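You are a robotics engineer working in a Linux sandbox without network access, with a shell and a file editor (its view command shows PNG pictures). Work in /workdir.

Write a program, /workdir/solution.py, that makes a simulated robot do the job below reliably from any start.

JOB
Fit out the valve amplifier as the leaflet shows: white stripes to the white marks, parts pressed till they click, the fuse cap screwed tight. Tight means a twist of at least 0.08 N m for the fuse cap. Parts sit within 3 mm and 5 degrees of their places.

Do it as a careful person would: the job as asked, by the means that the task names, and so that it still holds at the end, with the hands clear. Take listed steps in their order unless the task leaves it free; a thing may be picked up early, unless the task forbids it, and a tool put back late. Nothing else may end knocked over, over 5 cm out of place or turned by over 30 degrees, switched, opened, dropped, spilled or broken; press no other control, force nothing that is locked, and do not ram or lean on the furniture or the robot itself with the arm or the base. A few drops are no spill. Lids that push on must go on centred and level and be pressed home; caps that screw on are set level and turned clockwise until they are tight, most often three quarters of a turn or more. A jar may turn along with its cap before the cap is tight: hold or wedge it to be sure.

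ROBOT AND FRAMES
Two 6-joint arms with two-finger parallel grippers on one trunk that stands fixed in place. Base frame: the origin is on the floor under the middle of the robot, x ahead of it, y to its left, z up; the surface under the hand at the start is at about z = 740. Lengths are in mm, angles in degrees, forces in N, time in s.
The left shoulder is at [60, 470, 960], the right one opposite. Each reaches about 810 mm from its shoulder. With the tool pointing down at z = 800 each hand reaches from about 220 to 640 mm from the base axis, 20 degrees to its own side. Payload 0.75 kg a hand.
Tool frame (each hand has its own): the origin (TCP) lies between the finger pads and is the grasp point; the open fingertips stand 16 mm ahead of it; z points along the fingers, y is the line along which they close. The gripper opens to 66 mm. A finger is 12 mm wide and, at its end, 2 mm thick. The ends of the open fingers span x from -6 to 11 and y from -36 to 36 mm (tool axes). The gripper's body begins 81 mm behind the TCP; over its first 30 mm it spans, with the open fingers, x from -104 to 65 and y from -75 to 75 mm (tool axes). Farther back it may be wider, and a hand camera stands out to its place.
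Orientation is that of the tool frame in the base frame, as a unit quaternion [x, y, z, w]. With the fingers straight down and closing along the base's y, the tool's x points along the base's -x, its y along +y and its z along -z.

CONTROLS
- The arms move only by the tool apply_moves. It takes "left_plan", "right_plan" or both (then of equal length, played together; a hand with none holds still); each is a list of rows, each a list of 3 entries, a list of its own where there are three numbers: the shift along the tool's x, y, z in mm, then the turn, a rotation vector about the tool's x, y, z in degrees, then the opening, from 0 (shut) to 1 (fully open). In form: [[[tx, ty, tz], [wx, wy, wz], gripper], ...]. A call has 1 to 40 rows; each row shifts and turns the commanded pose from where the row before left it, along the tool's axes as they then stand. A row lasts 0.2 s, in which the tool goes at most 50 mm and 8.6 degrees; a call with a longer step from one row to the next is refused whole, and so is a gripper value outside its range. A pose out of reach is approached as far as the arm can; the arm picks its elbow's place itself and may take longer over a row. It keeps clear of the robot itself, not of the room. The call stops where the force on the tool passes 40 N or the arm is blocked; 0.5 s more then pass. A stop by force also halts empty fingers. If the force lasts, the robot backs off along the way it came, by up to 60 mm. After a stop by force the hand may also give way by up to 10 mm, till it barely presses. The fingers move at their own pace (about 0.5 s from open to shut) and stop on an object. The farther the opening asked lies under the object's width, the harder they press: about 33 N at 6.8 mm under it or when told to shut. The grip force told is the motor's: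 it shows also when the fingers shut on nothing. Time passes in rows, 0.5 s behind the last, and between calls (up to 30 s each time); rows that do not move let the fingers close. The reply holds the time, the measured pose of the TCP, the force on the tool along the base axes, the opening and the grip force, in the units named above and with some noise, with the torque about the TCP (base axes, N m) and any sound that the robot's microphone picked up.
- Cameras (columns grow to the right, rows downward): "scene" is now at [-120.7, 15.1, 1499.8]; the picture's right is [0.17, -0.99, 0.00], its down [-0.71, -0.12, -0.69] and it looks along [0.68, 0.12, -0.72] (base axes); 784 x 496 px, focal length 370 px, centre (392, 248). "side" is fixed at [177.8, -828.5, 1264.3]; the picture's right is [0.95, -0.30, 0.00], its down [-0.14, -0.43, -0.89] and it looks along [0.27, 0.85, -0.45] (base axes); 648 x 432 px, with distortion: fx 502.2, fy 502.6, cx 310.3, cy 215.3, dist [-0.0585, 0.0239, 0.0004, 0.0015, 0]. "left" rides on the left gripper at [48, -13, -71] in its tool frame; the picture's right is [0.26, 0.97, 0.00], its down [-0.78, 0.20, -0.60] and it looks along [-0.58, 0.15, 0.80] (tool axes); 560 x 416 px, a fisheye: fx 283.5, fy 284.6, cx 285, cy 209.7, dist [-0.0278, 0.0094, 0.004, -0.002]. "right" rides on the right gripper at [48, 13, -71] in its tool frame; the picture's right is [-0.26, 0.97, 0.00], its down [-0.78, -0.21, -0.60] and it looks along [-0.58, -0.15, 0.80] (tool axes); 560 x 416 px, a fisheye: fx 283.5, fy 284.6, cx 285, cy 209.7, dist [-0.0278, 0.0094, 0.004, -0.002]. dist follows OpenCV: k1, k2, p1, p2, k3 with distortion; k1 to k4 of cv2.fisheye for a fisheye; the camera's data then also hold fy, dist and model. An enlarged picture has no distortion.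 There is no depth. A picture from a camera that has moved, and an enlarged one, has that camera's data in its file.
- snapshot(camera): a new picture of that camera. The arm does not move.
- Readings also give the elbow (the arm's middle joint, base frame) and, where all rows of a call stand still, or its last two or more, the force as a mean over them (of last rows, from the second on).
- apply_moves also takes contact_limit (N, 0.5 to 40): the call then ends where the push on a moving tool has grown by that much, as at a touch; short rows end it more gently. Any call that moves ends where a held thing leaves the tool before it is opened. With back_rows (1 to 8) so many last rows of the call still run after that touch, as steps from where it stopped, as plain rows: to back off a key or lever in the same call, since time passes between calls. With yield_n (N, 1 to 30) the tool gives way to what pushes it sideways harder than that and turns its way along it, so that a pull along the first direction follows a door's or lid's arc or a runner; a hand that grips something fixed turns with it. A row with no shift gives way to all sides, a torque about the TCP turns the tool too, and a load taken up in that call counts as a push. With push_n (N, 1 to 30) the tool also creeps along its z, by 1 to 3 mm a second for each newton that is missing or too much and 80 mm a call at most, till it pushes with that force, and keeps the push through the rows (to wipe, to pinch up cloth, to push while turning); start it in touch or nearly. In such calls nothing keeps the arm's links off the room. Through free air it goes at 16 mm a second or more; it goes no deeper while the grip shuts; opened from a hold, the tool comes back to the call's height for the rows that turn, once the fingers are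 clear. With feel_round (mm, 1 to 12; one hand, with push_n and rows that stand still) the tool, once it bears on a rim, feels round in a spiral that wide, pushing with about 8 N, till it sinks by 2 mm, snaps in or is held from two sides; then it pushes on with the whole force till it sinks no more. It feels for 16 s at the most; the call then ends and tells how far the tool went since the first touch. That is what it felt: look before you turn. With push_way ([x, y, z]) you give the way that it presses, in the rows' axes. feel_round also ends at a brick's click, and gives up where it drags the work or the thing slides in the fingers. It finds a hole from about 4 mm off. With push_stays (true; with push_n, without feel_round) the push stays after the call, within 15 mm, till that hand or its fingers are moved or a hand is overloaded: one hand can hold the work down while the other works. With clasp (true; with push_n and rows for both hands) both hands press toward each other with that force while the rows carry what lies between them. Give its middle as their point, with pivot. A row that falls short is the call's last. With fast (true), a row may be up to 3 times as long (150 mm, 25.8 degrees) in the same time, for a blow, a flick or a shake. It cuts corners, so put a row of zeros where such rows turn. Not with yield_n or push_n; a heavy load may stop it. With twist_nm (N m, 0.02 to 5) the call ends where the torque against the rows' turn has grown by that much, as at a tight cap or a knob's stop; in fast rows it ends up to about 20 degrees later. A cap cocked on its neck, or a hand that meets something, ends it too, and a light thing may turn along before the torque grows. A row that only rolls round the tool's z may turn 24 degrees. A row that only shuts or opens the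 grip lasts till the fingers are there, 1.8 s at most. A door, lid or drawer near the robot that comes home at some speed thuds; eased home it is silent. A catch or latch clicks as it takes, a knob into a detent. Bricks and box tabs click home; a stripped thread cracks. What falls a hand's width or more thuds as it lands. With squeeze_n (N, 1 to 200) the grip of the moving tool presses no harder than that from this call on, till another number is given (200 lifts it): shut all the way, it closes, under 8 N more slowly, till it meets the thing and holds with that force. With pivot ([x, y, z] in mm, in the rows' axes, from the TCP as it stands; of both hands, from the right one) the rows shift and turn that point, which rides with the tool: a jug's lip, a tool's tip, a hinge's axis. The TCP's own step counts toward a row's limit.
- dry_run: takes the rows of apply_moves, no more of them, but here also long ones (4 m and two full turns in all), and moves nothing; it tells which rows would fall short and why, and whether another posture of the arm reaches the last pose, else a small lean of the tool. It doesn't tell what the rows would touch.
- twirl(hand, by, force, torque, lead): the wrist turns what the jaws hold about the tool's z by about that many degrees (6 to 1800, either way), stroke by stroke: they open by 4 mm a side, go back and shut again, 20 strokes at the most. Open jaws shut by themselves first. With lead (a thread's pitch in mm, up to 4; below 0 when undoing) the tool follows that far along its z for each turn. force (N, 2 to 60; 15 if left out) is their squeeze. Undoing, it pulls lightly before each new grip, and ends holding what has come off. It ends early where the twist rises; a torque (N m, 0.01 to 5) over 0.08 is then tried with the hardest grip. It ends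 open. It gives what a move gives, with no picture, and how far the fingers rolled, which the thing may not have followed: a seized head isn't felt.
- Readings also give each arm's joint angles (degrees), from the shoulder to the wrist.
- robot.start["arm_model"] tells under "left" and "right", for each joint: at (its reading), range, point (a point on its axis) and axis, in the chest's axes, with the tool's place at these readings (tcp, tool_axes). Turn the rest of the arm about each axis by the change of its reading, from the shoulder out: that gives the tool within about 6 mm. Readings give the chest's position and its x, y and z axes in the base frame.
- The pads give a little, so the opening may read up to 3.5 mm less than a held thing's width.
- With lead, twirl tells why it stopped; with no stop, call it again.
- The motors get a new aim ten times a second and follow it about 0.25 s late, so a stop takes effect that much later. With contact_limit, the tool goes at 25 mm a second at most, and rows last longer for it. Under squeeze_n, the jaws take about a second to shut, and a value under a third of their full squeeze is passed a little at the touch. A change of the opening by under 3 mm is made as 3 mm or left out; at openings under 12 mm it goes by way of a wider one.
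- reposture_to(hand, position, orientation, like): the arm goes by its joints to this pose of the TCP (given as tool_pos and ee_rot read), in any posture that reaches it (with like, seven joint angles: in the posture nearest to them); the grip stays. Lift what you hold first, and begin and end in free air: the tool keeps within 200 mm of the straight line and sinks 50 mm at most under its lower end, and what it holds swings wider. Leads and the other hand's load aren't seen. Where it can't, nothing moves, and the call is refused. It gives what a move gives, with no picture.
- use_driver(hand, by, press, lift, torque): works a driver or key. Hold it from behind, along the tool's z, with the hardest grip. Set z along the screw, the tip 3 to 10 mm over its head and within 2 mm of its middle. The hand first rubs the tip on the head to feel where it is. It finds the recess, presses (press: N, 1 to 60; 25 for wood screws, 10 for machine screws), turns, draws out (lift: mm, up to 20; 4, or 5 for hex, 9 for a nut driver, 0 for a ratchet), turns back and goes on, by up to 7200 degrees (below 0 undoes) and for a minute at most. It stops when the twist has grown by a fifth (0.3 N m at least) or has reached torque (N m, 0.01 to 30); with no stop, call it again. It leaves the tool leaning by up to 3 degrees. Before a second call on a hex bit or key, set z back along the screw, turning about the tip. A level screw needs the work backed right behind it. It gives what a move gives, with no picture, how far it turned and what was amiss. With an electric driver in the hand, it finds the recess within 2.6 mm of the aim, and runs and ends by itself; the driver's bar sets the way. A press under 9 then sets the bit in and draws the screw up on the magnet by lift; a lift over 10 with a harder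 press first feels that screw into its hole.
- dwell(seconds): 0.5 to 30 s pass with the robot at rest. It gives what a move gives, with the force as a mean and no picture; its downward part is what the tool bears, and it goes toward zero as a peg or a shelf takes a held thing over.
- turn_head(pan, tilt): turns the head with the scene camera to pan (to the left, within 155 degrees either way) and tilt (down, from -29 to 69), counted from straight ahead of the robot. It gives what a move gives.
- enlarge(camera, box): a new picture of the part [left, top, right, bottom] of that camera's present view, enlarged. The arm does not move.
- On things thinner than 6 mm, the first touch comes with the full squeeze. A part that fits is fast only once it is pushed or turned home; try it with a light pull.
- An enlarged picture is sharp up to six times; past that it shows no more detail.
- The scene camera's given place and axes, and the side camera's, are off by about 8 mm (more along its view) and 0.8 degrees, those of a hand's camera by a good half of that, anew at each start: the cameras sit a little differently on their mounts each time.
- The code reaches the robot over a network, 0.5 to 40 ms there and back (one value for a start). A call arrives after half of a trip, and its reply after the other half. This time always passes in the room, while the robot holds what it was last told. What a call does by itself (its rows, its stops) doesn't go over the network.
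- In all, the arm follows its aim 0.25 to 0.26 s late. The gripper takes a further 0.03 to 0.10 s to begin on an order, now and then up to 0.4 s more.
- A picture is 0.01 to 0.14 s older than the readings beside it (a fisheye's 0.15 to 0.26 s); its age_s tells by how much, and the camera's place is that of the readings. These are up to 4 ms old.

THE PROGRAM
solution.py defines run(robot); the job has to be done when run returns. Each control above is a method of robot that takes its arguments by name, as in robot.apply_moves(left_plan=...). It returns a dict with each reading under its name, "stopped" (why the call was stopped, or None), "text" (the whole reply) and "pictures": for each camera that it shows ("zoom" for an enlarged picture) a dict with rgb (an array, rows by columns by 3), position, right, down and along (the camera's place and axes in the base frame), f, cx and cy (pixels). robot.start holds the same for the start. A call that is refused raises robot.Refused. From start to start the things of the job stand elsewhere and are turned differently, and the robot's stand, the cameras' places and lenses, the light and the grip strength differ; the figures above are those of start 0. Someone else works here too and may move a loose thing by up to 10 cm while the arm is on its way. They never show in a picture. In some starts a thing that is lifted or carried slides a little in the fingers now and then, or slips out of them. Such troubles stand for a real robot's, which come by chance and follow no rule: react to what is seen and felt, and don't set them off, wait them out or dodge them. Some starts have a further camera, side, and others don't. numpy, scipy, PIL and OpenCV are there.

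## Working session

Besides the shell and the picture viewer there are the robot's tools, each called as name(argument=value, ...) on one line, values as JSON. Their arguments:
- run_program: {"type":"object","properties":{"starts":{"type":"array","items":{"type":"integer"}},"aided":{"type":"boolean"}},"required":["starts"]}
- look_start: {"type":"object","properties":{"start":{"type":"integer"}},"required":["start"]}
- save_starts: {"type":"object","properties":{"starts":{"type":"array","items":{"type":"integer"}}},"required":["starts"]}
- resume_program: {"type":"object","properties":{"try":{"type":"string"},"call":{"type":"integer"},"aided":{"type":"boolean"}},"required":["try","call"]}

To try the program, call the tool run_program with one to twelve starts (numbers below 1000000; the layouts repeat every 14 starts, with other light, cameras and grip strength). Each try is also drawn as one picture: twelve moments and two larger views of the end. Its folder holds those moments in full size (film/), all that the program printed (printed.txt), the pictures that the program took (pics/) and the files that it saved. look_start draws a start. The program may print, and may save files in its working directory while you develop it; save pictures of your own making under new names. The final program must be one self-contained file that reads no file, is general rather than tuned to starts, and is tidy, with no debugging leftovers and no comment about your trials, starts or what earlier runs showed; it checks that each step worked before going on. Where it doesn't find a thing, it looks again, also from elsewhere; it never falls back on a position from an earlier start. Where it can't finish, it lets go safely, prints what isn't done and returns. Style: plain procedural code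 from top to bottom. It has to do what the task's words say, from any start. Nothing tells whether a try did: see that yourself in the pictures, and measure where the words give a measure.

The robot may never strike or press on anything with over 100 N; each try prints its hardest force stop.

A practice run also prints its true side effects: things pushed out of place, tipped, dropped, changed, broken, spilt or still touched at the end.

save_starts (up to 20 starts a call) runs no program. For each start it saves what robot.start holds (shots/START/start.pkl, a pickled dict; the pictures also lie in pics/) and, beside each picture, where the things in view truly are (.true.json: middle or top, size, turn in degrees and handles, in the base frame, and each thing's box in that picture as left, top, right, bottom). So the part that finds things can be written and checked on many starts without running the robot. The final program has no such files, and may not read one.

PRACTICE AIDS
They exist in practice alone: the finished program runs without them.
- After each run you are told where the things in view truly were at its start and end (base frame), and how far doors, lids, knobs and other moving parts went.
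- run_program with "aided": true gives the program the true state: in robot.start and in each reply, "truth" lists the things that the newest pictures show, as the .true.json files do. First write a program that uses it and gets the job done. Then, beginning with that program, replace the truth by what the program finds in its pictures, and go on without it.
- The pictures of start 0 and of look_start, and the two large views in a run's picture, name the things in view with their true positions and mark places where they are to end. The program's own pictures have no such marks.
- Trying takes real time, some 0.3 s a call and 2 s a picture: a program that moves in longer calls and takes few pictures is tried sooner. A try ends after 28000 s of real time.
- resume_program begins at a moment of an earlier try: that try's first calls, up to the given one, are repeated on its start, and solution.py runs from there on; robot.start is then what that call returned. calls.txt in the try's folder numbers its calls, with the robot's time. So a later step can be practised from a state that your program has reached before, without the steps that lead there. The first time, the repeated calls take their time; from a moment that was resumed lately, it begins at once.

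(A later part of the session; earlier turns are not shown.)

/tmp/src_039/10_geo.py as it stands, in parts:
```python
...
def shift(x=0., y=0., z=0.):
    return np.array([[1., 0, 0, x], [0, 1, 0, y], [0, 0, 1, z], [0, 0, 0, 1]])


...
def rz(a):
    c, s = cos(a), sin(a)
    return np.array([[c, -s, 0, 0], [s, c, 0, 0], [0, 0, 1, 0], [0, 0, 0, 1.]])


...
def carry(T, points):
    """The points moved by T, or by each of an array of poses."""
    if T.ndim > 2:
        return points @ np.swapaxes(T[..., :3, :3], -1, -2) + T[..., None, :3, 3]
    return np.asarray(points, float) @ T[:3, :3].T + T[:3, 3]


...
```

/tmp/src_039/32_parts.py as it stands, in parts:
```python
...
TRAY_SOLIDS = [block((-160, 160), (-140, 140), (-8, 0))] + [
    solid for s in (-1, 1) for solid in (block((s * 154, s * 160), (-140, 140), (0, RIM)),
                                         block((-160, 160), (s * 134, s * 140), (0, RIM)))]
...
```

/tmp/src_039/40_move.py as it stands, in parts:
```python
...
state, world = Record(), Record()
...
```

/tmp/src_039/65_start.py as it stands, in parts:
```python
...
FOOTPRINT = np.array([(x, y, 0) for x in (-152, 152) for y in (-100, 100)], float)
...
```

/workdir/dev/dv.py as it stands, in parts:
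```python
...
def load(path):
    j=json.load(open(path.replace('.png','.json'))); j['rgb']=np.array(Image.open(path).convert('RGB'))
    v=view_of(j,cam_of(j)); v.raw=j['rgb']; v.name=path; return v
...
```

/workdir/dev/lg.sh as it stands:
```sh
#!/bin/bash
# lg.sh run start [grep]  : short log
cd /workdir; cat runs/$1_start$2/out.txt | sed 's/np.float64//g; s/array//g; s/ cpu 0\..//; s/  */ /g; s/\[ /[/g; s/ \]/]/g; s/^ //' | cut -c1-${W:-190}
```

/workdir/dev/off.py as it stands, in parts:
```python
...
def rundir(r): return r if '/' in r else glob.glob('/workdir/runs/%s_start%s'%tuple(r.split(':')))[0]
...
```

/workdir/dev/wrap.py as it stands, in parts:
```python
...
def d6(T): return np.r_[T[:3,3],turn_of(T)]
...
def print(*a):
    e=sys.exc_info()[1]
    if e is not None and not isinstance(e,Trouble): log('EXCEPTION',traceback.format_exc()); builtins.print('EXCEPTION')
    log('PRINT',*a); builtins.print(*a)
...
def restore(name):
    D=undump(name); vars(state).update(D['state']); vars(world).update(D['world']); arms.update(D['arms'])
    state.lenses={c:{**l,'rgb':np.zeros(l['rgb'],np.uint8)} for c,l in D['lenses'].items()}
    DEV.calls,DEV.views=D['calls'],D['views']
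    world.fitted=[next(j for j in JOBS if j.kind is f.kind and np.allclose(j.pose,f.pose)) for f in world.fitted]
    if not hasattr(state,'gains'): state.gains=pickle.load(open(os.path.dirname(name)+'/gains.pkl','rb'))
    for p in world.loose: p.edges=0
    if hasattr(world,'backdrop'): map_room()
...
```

```bash
cd /workdir; W=200 sh dev/lg.sh 039 204 | sed -n '245,300p;376,420p' | grep -v "bear_down\|chassis_fit"
```

```text
581.5 #344 make_room [] cpu 1.9
603.9 #346 look_closely v99 small valve lying 75/71l 47/28l moved [-1. -2. -1.] 1
610.4 #350 close_on ['left', (20.8)] (True, 19.8)
612.1 #351 pick_up [] ('small valve', 'left', 'z13 t90 turn-90', 'cost 1.1', False, ([514.8, 236.8, 757.5]), 'q', ([25.5, 42.9, 75.5, 1.5, 61.8, -91.8])) cpu 3.5
612.1 #352 fit v100 left load_seen score 0.69 sup 44 moved [-2. -0.4 0.5 -1.9 1.4 0.]
612.1 #352 lies_as_it_did ['left'] (True, (0.69), 'z12 t91 turn-91')
620.1 #354 fit v101 scene show score 0.55 sup 35 moved [-0.9 -1. -0.3 -1.1 -0.7 0.]
620.1 #354 stripe_turn [] (143.5, 0, [(0.0, 0), (0.01, -108), (0.0, 0)])
626.1 #356 fit v102 scene show score 0.59 sup 37 moved [-0.6 0.4 0.2 -0.5 0.2 0.]
626.1 #356 stripe_turn [] (-4.0, 0, [(0.0, 0), (0.01, -108), (0.0, 0), (0.0, 0)])
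632.7 #358 fit v103 scene show score 0.68 sup 37 moved [-0.8 0.9 0.7 -0.8 -0.5 -0.]
632.7 #358 stripe_turn [] (-4.0, 0, [(0.0, 0), (0.01, -108), (0.0, 0), (0.0, 0), (0.0, 0)])
639.7 #360 fit v104 scene show score 0.70 sup 38 moved [-0.6 0.6 0.1 -0.1 -0.6 -0.]
639.7 #360 stripe_turn [] (-4.0, 0, [(0.0, 0), (0.01, -108), (0.0, 0), (0.0, 0), (0.0, 0), (0.0, 0)])
639.7 #360 find_stripe ['left', 1] None
639.7 #360 plan_handover ['left'] ('z45 t36 turn30', 'cost 9.6', ([430.7, -42.3, 1004.6])) cpu 13.9
658.4 #362 fit v105 left load_seen score 0.67 sup 40 moved [0.4 0.1 -0. 0.3 -2.3 0.1]
658.4 #362 lies_as_it_did ['left'] (True, (0.67), 'z12 t93 turn100')
662.2 #364 fit v106 right hand_over score 0.39 sup 19 moved [0.7 0.1 0.6 -1.6 2.5 -0.]
666.9 #367 close_on ['right', (20.4)] (True, 19.1)
673.4 #370 CHECKPOINT taken
673.4 #370 stripe_turn [] (0.0, 0, [(0.0, 0)])
680.4 #372 fit v107 scene show score 0.75 sup 50 moved [-0.2 2. 0.1 0.8 0.9 -0.]
680.4 #372 stripe_turn [] (0.2, 1, [(0.0, 0), (1.19, 0)])
683.3 #374 fit v108 scene show score 0.74 sup 54 moved [-1.1 0.4 -0.1 1.2 0.7 0.]
683.3 #374 stripe_turn [] (0.1, 2, [(0.0, 0), (1.19, 0), (1.11, 0)])
683.3 #374 find_stripe ['right', 2] None
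697.4 #376 line_up ['right'] ('z45 t36 turn30', 'q', ([73.8, 49.7, 53.9, -31. , 53.1, -121.8]))
697.4 #379 fit v110 right load_seen score 0.31 sup 13 moved [-0.6 0.2 2.2 0. 0.6 0.]
697.4 #379 LOAD views 2 foot [-0.7 -0.9 29.] lean [0.8 -0.3] change [-0.6 0.2 2.2 0. 0.6 0.]
707.0 #386 sinks_past ['right', 10] False
708.5 #390 fit v113 right load_seen score 0.31 sup 14 moved [0.6 -1.4 0.7 -4.2 -2.4 -0.]
708.5 #390 LOAD views 2 foot [-2.3 -1.4 22.8] lean [-2. 4.3] change [0.6 -1.4 0.7 -4.2 -2.4 -0.]
717.9 #397 sinks_past ['right', 10] False
719.5 #401 fit v116 right load_seen score 0.25 sup 12 moved [-1.6 2.9 2.2 3.5 2. 0.]
719.5 #401 LOAD views 2 foot [-1.6 1.9 22.] lean [2. -3.2] change [-1.6 2.9 2.2 3.5 2. 0.]
730.2 #409 sinks_past ['right', 10] False
731.7 #413 fit v119 right load_seen score 0.27 sup 12 moved [1.8 -3.6 -1. -4.2 -2.3 -0.]
731.7 #413 LOAD views 2 foot [2.8 -4.6 17.6] lean [-2.8 4.3] change [1.8 -3.6 -1. -4.2 -2.3 -0.]
837.8 #521 CHECKPOINT taken
837.8 #521 stripe_turn [] (0.0, 0, [(0.0, 0)])
858.5 #523 fit v152 scene show score 0.74 sup 48 moved [2.3 0.6 -0.6 1.4 0.2 0.]
858.5 #523 stripe_turn [] (13.6, 1, [(0.0, 0), (0.72, 14)])
861.0 #525 fit v153 scene show score 0.70 sup 48 moved [1. 1.7 -0.4 1.8 -0.6 -0.]
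861.0 #525 stripe_turn [] (14.3, 2, [(0.0, 0), (0.72, 14), (1.42, 14)])
861.0 #525 find_stripe ['right', 2] None
867.6 #526 line_up ['right'] ('z44 t45 turn16', 'q', ([78.2, 56. , 46.4, -45.9, 63.5, -101.8]))
867.6 #529 fit v155 right load_seen score 0.34 sup 15 moved [0.8 -0.4 -3.4 1.5 -0. 0.]
867.6 #529 LOAD views 2 foot [0.4 0.5 21.4] lean [0.2 -1.9] change [0.8 -0.4 -3.4 1.5 -0. 0.]
876.1 #536 sinks_past ['right', 10] True
876.1 #539 fit v158 right load_seen score 0.35 sup 15 moved [-0.1 0. -0.8 -0.3 -0. 0.]
876.1 #539 LOAD views 2 foot [-0.2 -1.1 6.9] lean [0.8 0.8] change [-0.1 0. -0.8 -0.3 -0. 0.]
881.0 #543 TEXT apply_moves None right hand out of reach, approached as far as the arm can: row 1 (row 1: the arm would meet the robot's body; short by 19.0 mm and 4.0 degrees)
882.5 #545 TEXT apply_moves None right hand out of reach, approached as far as the arm can: row 2 (row 2: the arm would meet the robot's body; short by 28.0 mm and 4.0 degrees)
884.3 #547 TEXT apply_moves None right hand out of reach, approached as far as the arm can: row 3 (row 3: the arm would meet the robot's body; short by 38.0 mm and 5.0 degrees)
887.1 #549 press_home ['right'] 
889.7 #552 fit v160 right seat_error score 0.51 sup 31 moved [-1. 0.9 3.7 -0.4 0.2 -0.]
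889.7 #552 seat_error ['right'] 3.72
895.8 #554 fit v161 scene seat_error score 0.68 sup 49 moved [-0.2 0.1 1.9 0.3 0.2 -0.]
895.8 #554 seat_error ['scene'] 1.89
907.5 #562 TEXT apply_moves None heard: snap
909.7 #563 press_home ['left'] heard: snap
911.2 #564 press_on_top [] 
911.2 #564 ======== JOB 6 small valve
911.2 #564 CHECKPOINT job 6
911.2 #564 make_room [] 
```

```bash
cd /workdir; for s in 205 201; do echo == $s; W=210 sh dev/lg.sh 039 $s | sed -n '1,/JOB 0/p' | grep -v "fit v\|survey" | awk 'NR<=3 || !/drag pulls/ || NR%4==0' | head -70; done
```

```text
== 205
100.2 #46 choose_handles [] [('left', ([105., -18., 12.]), 7, 0.5), ('right', ([-30., 60., 12.]), 31, 1.5)]
115.7 #53 drag pulls [-4. -0.5 -4. -0.5] F [3.7 -3.4 -2.1] [-2.5 -3.5 4.4] [28.8, 31.3] [553.7 47.4 170.6]
116.8 #54 drag pulls [-5. -1. -4.4 -0.2] F [19.1 -5.5 -1.] [24.5 12.3 -4.] [28.8, 29.6] [541.7 43.1 168.4]
117.9 #55 drag pulls [-5.9 -1.5 -4.7 0.] F [21.2 -3.9 0.2] [23.9 10. -4.4] [28.8, 29.6] [529.9 39.9 166.8]
122.7 #59 drag pulls [-6.7 -2.1 -5.7 1.2] F [23.8 -2.3 -0.2] [16.4 1.7 -2.4] [28.8, 29.6] [485.5 27.6 163.4]
127.2 #63 drag pulls [-6.6 -2.4 -6.4 2.3] F [21.3 0.3 -0.4] [17.2 -0.8 -2.9] [28.8, 29.4] [450.7 20.8 162.8]
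131.5 #67 drag pulls [-6.5 -2.7 -6.2 3.3] F [21. 2.6 -0.5] [17.2 -2. -1.8] [28.6, 29.0] [429.2 18.2 163.4]
135.2 #71 drag pulls [-6.4 -2.8 -6. 3.6] F [22.5 -1. -0.2] [14.2 -7.4 6.6] [28.3, 29.0] [427.9 18.2 163.4]
139.0 #75 drag pulls [-6.4 -2.8 -5.9 3.8] F [23. 0.9 0.] [12.9 -7.6 8.4] [28.3, 29.0] [427. 18.5 163.5]
142.7 #79 drag pulls [-6.4 -2.9 -5.7 4.] F [22.8 -0.5 -0.6] [13.6 -8. 7.] [28.1, 28.8] [426.4 18.5 163.6]
146.5 #83 drag pulls [-6.3 -3. -5.6 4.2] F [22.3 1.4 -0.7] [9.6 -11.9 9.3] [28.1, 28.6] [424.7 18.8 163.8]
150.2 #87 drag pulls [-6.3 -3. -5.5 4.3] F [23.6 -0.6 0.5] [9.5 -10.9 8.3] [28.1, 28.6] [424.5 18.8 164.]
152.5 #89 drag [] (([424.4, 18.8, 788. , 0. , 0. , 164.]), [28.6, 29.4])
152.5 #90 TEXT apply_moves None left hand out of reach, approached as far as the arm can: row 1 (row 1: the arm can't take that pose from this posture; short by 0.0 mm and 3.0 degrees)
167.9 #97 check_chassis [] ((7.1), ([425.3, 22.1, 788. , 0. , 0. , 162.8]))
167.9 #97 choose_handles [] [('left', ([105., -18., 12.]), 0, 0.3), ('right', ([-105., 52., 26.]), 15, 0.6)]
185.3 #106 drag pulls [-6.4 -0.9 -4.4 2.1] F [19. -0.2 -1.2] [-11.2 -18.9 4.1] [28.8, 50.4] [422.8 22.6 164.2]
188.1 #110 TEXT apply_moves stopped in row 2 (right hand): the arm was blocked; the commanded pose is now the measured one stopped in row 2 (right hand): the arm was blocked; the commanded pose is now the measu
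190.9 #112 TROUBLE a move was stopped (stopped in row 2 (right hand): the arm was blocked; the commanded pose is now the measured one) in ['slide_chassis', 'drag', 'play', 'play', 'play']
190.9 #112 PRINT Trouble: a move was stopped (stopped in row 2 (right hand): the arm was blocked; the commanded pose is now the measured one).
205.7 #120 check_chassis [] ((1.3), ([417.7, 24.1, 788. , 0. , 0. , 166.5]))
226.5 #128 choose_handles [] [('left', ([105., -18., 12.]), 0, 0.3), ('right', ([-105., 52., 26.]), 15, 0.6)]
244.7 #138 drag pulls [-6.7 -2. -4.8 2.7] F [10.1 19.3 10.7] [-9.9 -21.6 4.1] [29.0, 50.4] [415.8 23.3 167.6]
245.6 #140 TEXT apply_moves stopped in row 2 (left hand): the arm was blocked; the commanded pose is now the measured one stopped in row 2 (left hand): the arm was blocked; the commanded pose is now the measure
248.5 #142 TROUBLE a move was stopped (stopped in row 2 (left hand): the arm was blocked; the commanded pose is now the measured one) in ['slide_chassis', 'drag', 'play', 'play', 'play']
248.5 #142 PRINT Trouble: a move was stopped (stopped in row 2 (left hand): the arm was blocked; the commanded pose is now the measured one).
263.3 #150 check_chassis [] ((1.7), ([414.3, 24. , 788. , 0. , 0. , 168.3]))
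285.7 #158 choose_handles [] [('left', ([105., -18., 12.]), 0, 0.3), ('right', ([-105., 52., 26.]), 15, 0.6)]
302.7 #167 drag pulls [-5.3 -0.7 -4.3 1.1] F [4.6 15.6 6.2] [-11.7 -19.1 4.9] [28.3, 50.4] [414.6 23.4 168.5]
306.5 #171 drag pulls [-6.5 -2.6 -5.4 4.4] F [8.2 21.5 12.2] [-10.4 -28. 7.3] [28.8, 50.6] [411.5 23.4 170.4]
306.5 #172 TEXT apply_moves stopped in row 2 (right hand): the arm was blocked; the commanded pose is now the measured one stopped in row 2 (right hand): the arm was blocked; the commanded pose is now the measu
309.2 #174 TROUBLE a move was stopped (stopped in row 2 (right hand): the arm was blocked; the commanded pose is now the measured one) in ['slide_chassis', 'drag', 'play', 'play', 'play']
309.2 #174 PRINT Trouble: a move was stopped (stopped in row 2 (right hand): the arm was blocked; the commanded pose is now the measured one).
324.3 #182 check_chassis [] ((7.3), ([407.5, 24.7, 788. , 0. , 0. , 171.6]))
344.7 #190 choose_handles [] [('left', ([105., -18., 12.]), 0, 0.3), ('right', ([-105., 52., 26.]), 15, 0.5)]
361.0 #198 drag pulls [-6.3 -1.9 -4.6 1.8] F [8.6 15.5 7.9] [-12.6 -23.1 4.7] [28.6, 50.4] [407.4 24.4 172.]
364.0 #202 TEXT apply_moves stopped in row 2 (right hand): the arm was blocked; the commanded pose is now the measured one stopped in row 2 (right hand): the arm was blocked; the commanded pose is now the measu
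366.6 #204 TROUBLE a move was stopped (stopped in row 2 (right hand): the arm was blocked; the commanded pose is now the measured one) in ['slide_chassis', 'drag', 'play', 'play', 'play']
366.6 #204 PRINT Trouble: a move was stopped (stopped in row 2 (right hand): the arm was blocked; the commanded pose is now the measured one).
380.9 #212 check_chassis [] ((1.2), ([403.8, 25.1, 788. , 0. , 0. , 173.8]))
380.9 #218 ======== JOB 0 transformer cover
== 201
97.1 #46 choose_handles [] [('left', ([-105., -18., 12.]), 39, 1.1), ('right', ([118., 62., 14.]), 0, 0.3)]
113.8 #55 drag pulls [-3.9 -0.9 -3.9 -0.9] F [-16.7 7.6 5.] [0.4 1. -2.] [27.9, 17.3] [532. 51.2 -153.1]
114.9 #56 drag pulls [-4.1 -1.2 -4.4 -0.8] F [15.1 -0.8 -1.3] [22.8 15.5 -1.3] [28.1, 17.3] [517.9 48.5 -154.2]
116.0 #57 drag pulls [-4.2 -1.5 -4.8 -0.8] F [15.7 -2.2 -9.1] [21. 11. 0.4] [28.1, 17.3] [503.2 45.9 -155.5]
120.5 #61 drag pulls [-4.8 -2.6 -6.3 -1.] F [12.6 2.9 -0.9] [20.7 11.9 -1.1] [28.1, 17.7] [447.3 35.3 -162.2]
125.0 #65 drag [] (([412.3, 25.3, 788. , -0. , -0. , -168.2]), [28.1, 17.3])
125.0 #66 TEXT apply_moves stopped in row 1 (left hand): the force on the tool passed its limit at 40 N (the readings are from after the stop); the commanded pose is now the measured one stopped in row 1 (left 
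126.5 #67 TROUBLE a move was stopped (stopped in row 1 (left hand): the force on the tool passed its limit at 40 N (the readings are from after the stop); the commanded pose is now the measured one) in ['draw_u
126.5 #67 PRINT Trouble: a move was stopped (stopped in row 1 (left hand): the force on the tool passed its limit at 40 N (the readings are from after the stop); the commanded pose is now the measured one).
137.6 #73 check_chassis [] ((1.5), ([411.9, 25.9, 788. , -0. , -0. , -168.4]))
158.6 #81 choose_handles [] [('left', ([-105., -18., 12.]), 15, 0.5), ('right', ([118., 62., 14.]), 7, 0.3)]
179.7 #94 drag pulls [-4.8 -1.7 -6.7 1.5] F [-9.4 16.9 6.8] [10.2 -12. -0.5] [29.1, 18.0] [408.4 25.9 -170.4]
184.2 #98 drag [] (([393.8, 25.2, 788. , -0. , -0. , -178.8]), [28.9, 17.3])
197.3 #105 check_chassis [] ((1.5), ([392.5, 25.3, 788. , -0. , -0. , -179.]))
197.3 #111 ======== JOB 0 transformer cover
```

```bash
cd /workdir; for s in 200 202 203 204 206 207 208 209; do echo == $s L$((s%14)); W=170 sh dev/lg.sh 039 $s | sed -n '1,/JOB 0/p' | grep "choose_handles\| drag \[\|check_chassis \[\|PRINT" ; done; sed -n 1,60p src/32_parts.py
```

```text
== 200 L4
98.3 #46 choose_handles [] [('left', ([105., -18., 12.]), 7, 0.6), ('right', ([-30., 60., 12.]), 40, 1.6)]
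134.0 #73 PRINT Trouble: a move was stopped (stopped in row 1 (left hand): the held thing left the tool; the commanded pose is now the measured one).
145.1 #79 check_chassis [] ((25.1), ([404.3, 22.8, 788. , 0. , 0. , 170.1]))
166.1 #87 choose_handles [] [('left', ([105., -18., 12.]), 0, 0.3), ('right', ([-105., 52., 26.]), 15, 0.6)]
187.5 #100 drag [] (([395.9, 28. , 788. , 0. , 0. , 178.6]), [28.1, 50.0])
200.2 #107 check_chassis [] ((9.5), ([397.2, 29. , 788. , 0. , 0. , 176.1]))
== 202 L6
116.0 #59 choose_handles [] [('left', ([-105., -18., 12.]), 0, 0.3), ('right', ([105., -18., 12.]), 15, 1.0)]
149.6 #80 drag [] (([344.5, 54.3, 788. , -0. , -0. , -90.9]), [28.8, 28.0])
162.1 #87 check_chassis [] ((2.2), ([343.4, 55.9, 788. , -0. , -0. , -90.8]))
== 203 L7
122.2 #58 choose_handles [] [('left', ([-40., -12., 13.]), 32, 0.8), ('right', ([118., 62., 14.]), 24, 0.6)]
153.7 #76 drag [] (([396.9, 28.4, 788. , -0. , -0. , -179.5]), [29.6, 17.4])
167.4 #83 check_chassis [] ((7.5), ([395.8, 30.7, 788. , -0. , -0. , -177.9]))
== 204 L8
120.2 #58 choose_handles [] [('left', ([-105., -18., 12.]), 7, 0.5), ('right', ([105., -18., 12.]), 7, 0.3)]
152.2 #83 drag [] (([344.1, 23.3, 788. , -0. , -0. , -90.5]), [29.0, 29.0])
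164.8 #90 check_chassis [] ((1.8), ([342.9, 22.5, 788. , -0. , -0. , -90.4]))
== 206 L10
97.1 #46 choose_handles [] [('left', ([118., 62., 14.]), 24, 1.2), ('right', ([-105., -18., 12.]), 39, 1.1)]
141.0 #88 drag [] (([399.5, 39.4, 788. , 0. , 0. , 1.6]), [17.3, 28.1])
154.7 #95 check_chassis [] ((3.7), ([401.1, 38.4, 788. , 0. , 0. , 0.9]))
== 207 L11
142.2 #71 choose_handles [] [('left', ([-105., -18., 12.]), 0, 0.3), ('right', ([105., -18., 12.]), 15, 0.8)]
170.4 #90 drag [] (([348.3, 44.7, 788. , -0. , -0. , -90.4]), [28.8, 28.0])
183.1 #97 check_chassis [] ((1.3), ([348.3, 45.8, 788. , -0. , -0. , -90.3]))
== 208 L12
96.8 #46 choose_handles [] [('left', ([-105., -18., 12.]), 0, 0.3), ('right', ([105., -18., 12.]), 15, 0.6)]
125.6 #66 drag [] (([344. , 53.2, 788. , -0. , -0. , -90.8]), [28.8, 28.0])
138.6 #73 check_chassis [] ((2.4), ([344. , 54.9, 788. , -0. , -0. , -90.5]))
== 209 L13
99.2 #46 choose_handles [] [('left', ([-40., -12., 13.]), 32, 1.3), ('right', ([118., 62., 14.]), 24, 0.6)]
126.9 #65 drag [] (([395.3, 28.1, 788. , -0. , -0. , -179.2]), [36.7, 17.3])
139.6 #72 check_chassis [] ((5.9), ([395. , 25.9, 788. , 0. , 0. , 179.6]))


# ---------------------------------------------------------------------------------------------
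# The parts. A part's frame: the middle of its foot, z up its axis, its white stripe towards -y.
# ---------------------------------------------------------------------------------------------
def end_edge(eye, radius, z, upward, outside, rim=1., crease=0., step=2.5):
    """The edge of a drum's upper (1) or lower (-1) end: where it is the outline, and where a crease."""
    rows = round_edge((0, 0, z), radius, step=step)
    near = (rows[:, :2] * (eye - rows[:, :3])[:, :2]).sum(1) > 0
    face_seen = (eye[2] - z) * upward > 0
    outline = near != face_seen
    rows[outline, 6:9] = outside * (Z * upward + (unit(rows[outline, :3] * [1, 1, 0]) if face_seen else 0))
    rows[:, 9] = np.where(outline, rim, crease * face_seen)
    return rows[rows[:, 9] > 0]


def drum_edges(eye, radius, z0, z1, outside=0, weight=1., creases=(0, 0), bevel=0.):
    return [flank_edges(eye, (0, 0), (radius, z0 + 1), (radius, z1 - 1), outside, weight, 2.5),
            end_edge(eye, radius - bevel, z0, -1, outside, weight, creases[0]),
            end_edge(eye, radius - bevel, z1, 1, outside, weight, creases[1])]


def band_edges(eye, radius, z0, z1, step=2.5):
    rows = np.vstack([round_edge((0, 0, z), radius, 0, upward, 1.5, step) for z, upward in ((z0, 1), (z1, -1))])
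    return rows[(unit(rows[:, :2]) * unit(eye - rows[:, :3])[:, :2]).sum(1) > 0.25]


def valve_outline(kind, eye):
    (radius, _), (_, neck), *glass = kind.profile
    rows = drum_edges(eye, radius, 0, neck, int(kind.colour == "dark"), 1.5, bevel=0.4)
    rows += [flank_edges(eye, (0, 0), a, b, 0, 0.8, 2.5) for a, b in zip(glass, glass[1:])]
    rows.append(end_edge(eye, *glass[-1], 1, 0, 0.5))
    rows += [round_edge((0, 0, z), kind.mica[0], weight=0.3, step=2.5) for z in kind.mica[1:]]
    return rows


def capacitor_outline(kind, eye):
    return drum_edges(eye, kind.radius, 0, kind.height, bevel=0.8) + [band_edges(eye, kind.radius, 8, 11)]


def screen_outline(kind, eye):
    return drum_edges(eye, kind.radius, 0, kind.height, creases=(1, 1))


def knob_outline(kind, eye):
    dark = int(kind.colour == "dark")
    foot, rim = kind.radius - np.array((0, 0.2) if kind is CAP else (0.3, 1))
    rows = [flank_edges(eye, (0, 0), (foot, 1), (kind.radius, kind.height - 1.5), dark, 1, 2.5),
            end_edge(eye, foot, 0, -1, dark, 1, 0.7), end_edge(eye, rim, kind.height, 1, dark, 1, 0.7)]
    if eye[2] < 0:
        rows.append(round_edge((0, 0, 0), 9.6 if kind is CAP else 3.6, 1, step=1.5))
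    if eye[2] > kind.height and kind is not CAP:
        z = kind.height + 0.4
        rows += [line_edge((1.1 * s, -1.8, z), (1.1 * s, -rim, z), -s * X, 1.5, 1) for s in (-1, 1)]
        rows += [line_edge((-0.7, -r, z), (0.7, -r, z), s * Y, 1.5, 0.5) for r, s in ((1.8, -1), (rim, 1))]
    return rows


def fuse_outline(kind, eye):
    """Its caps mirror what is round them, and so show less well than its white body."""
```

```bash
cd /workdir; export OMP_NUM_THREADS=1 OPENBLAS_NUM_THREADS=1; cat dev/off.py; ls runs/039_start205/*.pkl | head -3; cat > /tmp/a.py <<'E'
exec(open('/workdir/dev/off.py').read())
import glob
for s in (205,201,200,206,209,203):
    ck=sorted(glob.glob(rundir('039:%d'%s)+'/ck*.pkl'))[0]; restore(ck)
    print(s,[ (d6(T)[[0,1,5]], carry(T,TRAY_SOLIDS[0].points)[:,:2].min(0),carry(T,TRAY_SOLIDS[0].points)[:,:2].max(0)) for T in world.trays], d6(state.first_chassis)[[0,1,5]])
print(carry(shift(427,18.2)@rz(163.4),FOOTPRINT))
E
python /tmp/a.py
```

```text
import sys; sys.path.insert(0,'/workdir')
import glob as _g
for _f in sorted(_g.glob('/workdir/src/*.py'))+['/workdir/dev/wrap.py']: exec(compile(open(_f).read(),_f,'exec'))
import glob, json
from PIL import Image
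DEV.out=sys.stdout; print=builtins.print; fit=_fit; find_parts=_find_parts
def getview(run,i):
    D=undump('%s/v/%03d.pkl'%(rundir(run),i)); v=view_of(dict(rgb=cv2.imdecode(D['png'],1),f=D['f'],cx=D['centre'][0]+.5,cy=D['centre'][1]+.5),D['camera']); v.covers=D['covers']; v.D=D; return v
def rundir(r): return r if '/' in r else glob.glob('/workdir/runs/%s_start%s'%tuple(r.split(':')))[0]
def sheet(ims,out='/workdir/view/a.png',cols=3,w=None):
    if w: ims=[cv2.resize(i,(w,int(i.shape[0]*w/i.shape[1])),interpolation=cv2.INTER_AREA) for i in ims]
    H=max(i.shape[0] for i in ims);W=max(i.shape[1] for i in ims);cols=min(cols,len(ims))
    M=np.zeros((H*((len(ims)+cols-1)//cols),W*cols,3),np.uint8)
    for k,i in enumerate(ims): M[(k//cols)*H:(k//cols)*H+i.shape[0],(k%cols)*W:(k%cols)*W+i.shape[1]]=i
    Image.fromarray(M).save(out)
import re
_gains={}
def gains_of(run):
    """white balance for runs that were recorded without one"""
    if run not in _gains:
        f=rundir(run)+'/gains.pkl'
        if os.path.exists(f): _gains[run]=pickle.load(open(f,'rb'))
        elif int(rundir(run).split('/')[-1][:3])>31: _gains[run]=dict(scene=1,left=1,right=1)
        else:
            G={}
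            for i in range(3,18):
                v=getview(run,i); p='%s/v/%03d_camera_sighting.pkl'%(rundir(run),i)
                if v.D['by']=='chassis_view': G.setdefault(v.D['cam'],[]).append(table_colour(v,undump(p)['pose'] if os.path.exists(p) else v.camera@inv(camera_sighting(v,chassis_outline,v.D['chassis'],8,2.5,6).camera)))
            _gains[run]={c:100/np.median(g,0) for c,g in G.items()}; pickle.dump(_gains[run],open(f,'wb'))
    return _gains[run]
def bview(run,i):
    D=undump('%s/v/%03d.pkl'%(rundir(run),i)); v=view_of(dict(rgb=np.float32(cv2.imdecode(D['png'],1)*gains_of(run)[D['cam']]),f=D['f'],cx=D['centre'][0]+.5,cy=D['centre'][1]+.5),D['camera']); v.covers=D['covers']; v.D=D; return v
def views_by(run,by):
    return [int(f[-7:-4]) for f in sorted(glob.glob(rundir(run)+'/v/[0-9][0-9][0-9].pkl')) if undump(f)['by']==by]
state.reading={'time':0}
RUNS=['031:43','031:46','031:47','031:49','031:50','031:53','031:54','024:28','024:30','024:31','024:34','024:37','024:38']
runs/039_start205/ck0218.pkl
runs/039_start205/ck0224.pkl
runs/039_start205/ck0287.pkl
205 [(array([563. , 389.3,   0.2]), array([402.5, 248.7]), array([723.6, 529.9])), (array([ 570.4, -258. ,    3.4]), array([ 402.3, -407.3]), array([ 738.4, -108.7]))] [555.6  32.4 169.6]
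201 [(array([556.9, 386.3,  -0.1]), array([396.7, 246.1]), array([717. , 526.5])), (array([ 556.2, -264. ,   -0.1]), array([ 396. , -404.2]), array([ 716.4, -123.8]))] [ 517.6   42.3 -152.9]
200 [(array([557.1, 384.2,   0.8]), array([395.1, 242. ]), array([719.1, 526.5])), (array([ 551.7, -261.9,    0.1]), array([ 391.4, -402.3]), array([ 712. , -121.6]))] [591.9  24.2 175. ]
206 [(array([561.6, 390.9,  -1.1]), array([398.8, 247.7]), array([724.3, 534. ])), (array([ 566.4, -251.1,    1.7]), array([ 402.3, -395.8]), array([ 730.5, -106.4]))] [526.6  88.7  -2.5]
209 [(array([558.7, 385. ,   0.1]), array([398.5, 244.7]), array([718.9, 525.2])), (array([ 568.1, -283. ,   -2.4]), array([ 402.4, -429.5]), array([ 733.7, -136.5]))] [534.9  59.2 168.5]
203 [(array([559. , 384.1,  -0.2]), array([398.4, 243.4]), array([719.6, 524.8])), (array([ 543.7, -282.4,    8.3]), array([ 365.1, -444.1]), array([ 722.3, -120.6]))] [526.8  95.2 178.4]
[[ 601.2   70.6    0. ]
 [ 544.1 -121.1    0. ]
 [ 309.9  157.5    0. ]
 [ 252.8  -34.2    0. ]]
```

```bash
cd /workdir; ls runs/039_start205 | grep -v "^ck\|^survey"; ls shots | head; python - <<'E'
import json,glob
f=sorted(glob.glob('/workdir/shots/*/pics/*scene*.true.json'))[0]
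d=json.load(open(f)); d=d if isinstance(d,list) else d['things']
for t in d: print({k:v for k,v in t.items() if k!='box'})
E
grep -n "TRAY_SOLIDS\|STANDS =" src/30_models.py src/32_parts.py; sed -n 60,137p src/32_parts.py
```

```text
calls.txt
film
film.png
out.txt
pics
printed.txt
solution.py
v
0
1
10
100
101
102
103
104
105
106
{'name': 'amplifier chassis', 'centre': [620.0, 65.0, 789.0], 'size': [304.0, 200.0, 98.0], 'yaw': 91.0, 'tilt': 0, 'foot_top_z': [740.0, 838.0]}
{'name': 'fuse', 'centre': [555.0, -180.0, 764.0], 'size': [6.0, 6.0, 32.0], 'yaw': -90.0, 'tilt': 0, 'foot_top_z': [748.0, 780.0]}
{'name': 'transformer cover', 'centre': [598.0, -350.0, 776.0], 'size': [58.0, 70.0, 56.0], 'yaw': 171.0, 'tilt': 0, 'foot_top_z': [748.0, 804.0]}
{'name': 'large valve', 'centre': [577.0, 293.0, 767.0], 'size': [42.0, 42.0, 114.0], 'yaw': 38.0, 'tilt': 84, 'foot_top_z': [740.0, 794.0]}
{'name': 'large valve', 'centre': [684.0, 298.0, 767.0], 'size': [42.0, 42.0, 114.0], 'yaw': -158.0, 'tilt': 84, 'foot_top_z': [739.0, 795.0]}
{'name': 'brown-based valve', 'centre': [708.0, 477.0, 765.0], 'size': [30.0, 30.0, 93.0], 'yaw': 171.0, 'tilt': 97, 'foot_top_z': [742.0, 789.0]}
{'name': 'small valve', 'centre': [571.0, 358.0, 758.0], 'size': [21.0, 21.0, 66.0], 'yaw': -146.0, 'tilt': 91, 'foot_top_z': [748.0, 769.0]}
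{'name': 'small valve', 'centre': [594.0, 449.0, 758.0], 'size': [21.0, 21.0, 66.0], 'yaw': -35.0, 'tilt': 91, 'foot_top_z': [745.0, 772.0]}
{'name': 'valve screen', 'centre': [468.0, 372.0, 766.0], 'size': [36.0, 36.0, 76.0], 'yaw': -107.0, 'tilt': 90, 'foot_top_z': [747.0, 785.0]}
{'name': 'valve screen', 'centre': [319.0, 301.0, 758.0], 'size': [36.0, 36.0, 76.0], 'yaw': -102.0, 'tilt': 90, 'foot_top_z': [740.0, 776.0]}
{'name': 'capacitor', 'centre': [523.0, -269.0, 763.0], 'size': [30.0, 30.0, 60.0], 'yaw': -98.0, 'tilt': 90, 'foot_top_z': [748.0, 778.0]}
{'name': 'capacitor', 'centre': [571.0, -231.0, 763.0], 'size': [30.0, 30.0, 60.0], 'yaw': -79.0, 'tilt': 90, 'foot_top_z': [748.0, 778.0]}
{'name': 'grey knob', 'centre': [311.0, -138.0, 749.0], 'size': [25.0, 25.0, 18.0], 'yaw': -17.0, 'tilt': 0, 'foot_top_z': [740.0, 758.0]}
{'name': 'black knob', 'centre': [318.0, -238.0, 749.0], 'size': [34.0, 34.0, 18.0], 'yaw': 93.0, 'tilt': 0, 'foot_top_z': [740.0, 758.0]}
{'name': 'grey knob', 'centre': [436.0, -377.0, 757.0], 'size': [25.0, 25.0, 18.0], 'yaw': -26.0, 'tilt': 0, 'foot_top_z': [748.0, 766.0]}
{'name': 'fuse cap', 'centre': [654.0, -225.0, 760.0], 'size': [26.0, 26.0, 25.0], 'yaw': -150.0, 'tilt': 0, 'foot_top_z': [748.0, 773.0]}
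src/32_parts.py:118:STANDS = [(90.5, y, 18.2, 12.6, 16) for y in (-80, 0, 80)] + [(-4.2, y, 13.2, 8.7, 12) for y in (-70, 70)]
src/32_parts.py:121:TRAY_SOLIDS = [block((-160, 160), (-140, 140), (-8, 0))] + [
    """Its caps mirror what is round them, and so show less well than its white body."""
    return [flank_edges(eye, (0, 0), (3, 6.5), (3, 25.5), -1, 1, 1.5), band_edges(eye, 3, 6, 26, 1),
            *[flank_edges(eye, (0, 0), (3, z), (3, z + 5), 0, 0.5, 1.5) for z in (0.5, 26.5)],
            end_edge(eye, 2.8, 32, 1, 0, 0.5, 0.5, 1), end_edge(eye, 2.8, 0, -1, 0, 0.5, 0.5, 1)]


def cover_outline(kind, eye):
    half, middle, rows = np.array([29, 35, kind.height / 2]), Z * kind.height / 2, []
    for axis, a, b in ((0, 1, 2), (1, 2, 0), (2, 0, 1)):
        for sa, sb in itertools.product((-1, 1), repeat=2):
            u, v, w = np.eye(3)[a] * sa, np.eye(3)[b] * sb, np.eye(3)[axis]
            corner = middle + half * (u + v)
            faces = [n for n in (u, v) if (eye - corner) @ n > 0]
            if faces:
                outward = faces[0] * (half @ np.abs(faces[0])) - half * (u + v)
                rows.append(line_edge(corner - w * (half - 2), corner + w * (half - 2),
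                                      -outward * (len(faces) == 1), 1 if len(faces) == 1 else 0.4))
    return rows


def part_kind(name, profile, colour, edges, paint, pins=0, mica=None):
    """profile: the radius at rising heights; paint: rows of colour, height from, height to, half width."""
    radius, height = max(r for r, _ in profile), profile[-1][1]
    kind = Record(name=name, profile=profile, colour=colour, paint=paint, pins=pins, mica=mica,
                  radius=radius, height=height)
    kind.outline = lambda eye: np.vstack(edges(kind, eye))
    kind.solids = [hull(np.vstack([ring_points(r, z, 12) for r, z in profile]))]
    kind.solids += [drum(0.72 * profile[0][0], -pins, 0)] if pins else []
    return kind


def drum_kind(name, radius, height, colour, edges, more_paint=()):
    return part_kind(name, [(radius, 0), (radius, height)], colour, edges,
                     [(colour, 3, height - 3, 0.7 * radius), *more_paint])


LARGE = part_kind("large valve", [(15, 0), (15, 22), (13.4, 23), (21, 62), (19.7, 72.5), (13.3, 84), (12.6, 93),
                                  (8, 98.5), (4, 100)], "dark", valve_outline,
                  [("dark", 3, 19, 10), ("glass", 38, 72, 4)], 14, (11, 33.3, 78.3))
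BROWN = part_kind("brown-based valve", [(15, 0), (15, 22), (14.4, 23), (14.4, 69), (11.6, 76), (6, 79.5)], "rust",
                  valve_outline, [("rust", 3, 19, 10), ("glass", 37, 61, 4)], 14, (11, 34, 62.8))
SMALL = part_kind("small valve", [(10.4, 0), (10.4, 16), (10.2, 17), (10.2, 47.5), (8.7, 53), (4, 56)], "dark",
                  valve_outline, [("dark", 2, 14, 7), ("glass", 29, 42, 3)], 10, (7.8, 27.5, 44))
CAPACITOR = drum_kind("capacitor", 15, 60, "blue", capacitor_outline)
SCREEN = drum_kind("screen", 18, 76, "grey", screen_outline, [("shaded", 12, 64, 9)])
GREY_KNOB = drum_kind("grey knob", 12.5, 18, "grey", knob_outline)
BLACK_KNOB = drum_kind("black knob", 17, 18, "dark", knob_outline)
CAP = drum_kind("fuse cap", 13, 25, "yellow", knob_outline)
FUSE = part_kind("fuse", [(3, 0), (3, 32)], "grey", fuse_outline, [("grey", 13, 23, 1)])
COVER = drum_kind("transformer cover", 29, 56, "dark", cover_outline)
COVER.solids = [block((-29, 29), (-35, 35), (0, 56))]
for _kind in (LARGE, BROWN, SMALL, CAPACITOR, SCREEN, GREY_KNOB, BLACK_KNOB, CAP, FUSE, COVER):
    _kind.points = np.vstack([skin(solid, 12) for solid in _kind.solids])
LONG, KNOBS = [LARGE, BROWN, SMALL, SCREEN, CAPACITOR], [BLACK_KNOB, GREY_KNOB]
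STANCES = {COVER: (["standing"], []), FUSE: ([], ["lying", "standing"]), **dict.fromkeys(LONG, (["lying", "standing"], [])),
           **dict.fromkeys(KNOBS + [CAP], (["standing"], ["inverted", "lying"]))}       # the usual ones, the odd ones
SEARCH_ORDER = [COVER, CAPACITOR, CAP, BLACK_KNOB, BROWN, LARGE, SCREEN, SMALL, GREY_KNOB, FUSE]

STANDS = [(90.5, y, 18.2, 12.6, 16) for y in (-80, 0, 80)] + [(-4.2, y, 13.2, 8.7, 12) for y in (-70, 70)]
FUSE_STAND = [(-4.2, 85, 8.2, 4.4, 10)]     # x, y, outer and inner radius, height
RIM = 4
TRAY_SOLIDS = [block((-160, 160), (-140, 140), (-8, 0))] + [
    solid for s in (-1, 1) for solid in (block((s * 154, s * 160), (-140, 140), (0, RIM)),
                                         block((-160, 160), (s * 134, s * 140), (0, RIM)))]


def stand_edges(x, y, outer, inner, height, step=3.):
    return np.vstack([round_edge((x, y, height), radius, outside, 0, 2, step) for radius, outside in ((outer, -1), (inner, 1))])


def tray_edges(stands):
    """In the frame of the middle of a tray's mat, with x along its longer sides."""
    rows = [stand_edges(*stand) for stand in stands]
    for s, (inset, brighter) in itertools.product((-1, 1), ((0, -1), (6, 1))):
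        x, y = s * (160 - inset), s * (140 - inset)
        rows += [line_edge((x, -130, RIM), (x, 130, RIM), s * brighter * X, step=8),
                 line_edge((-150, y, RIM), (150, y, RIM), s * brighter * Y, step=8)]
    return np.vstack(rows)
```

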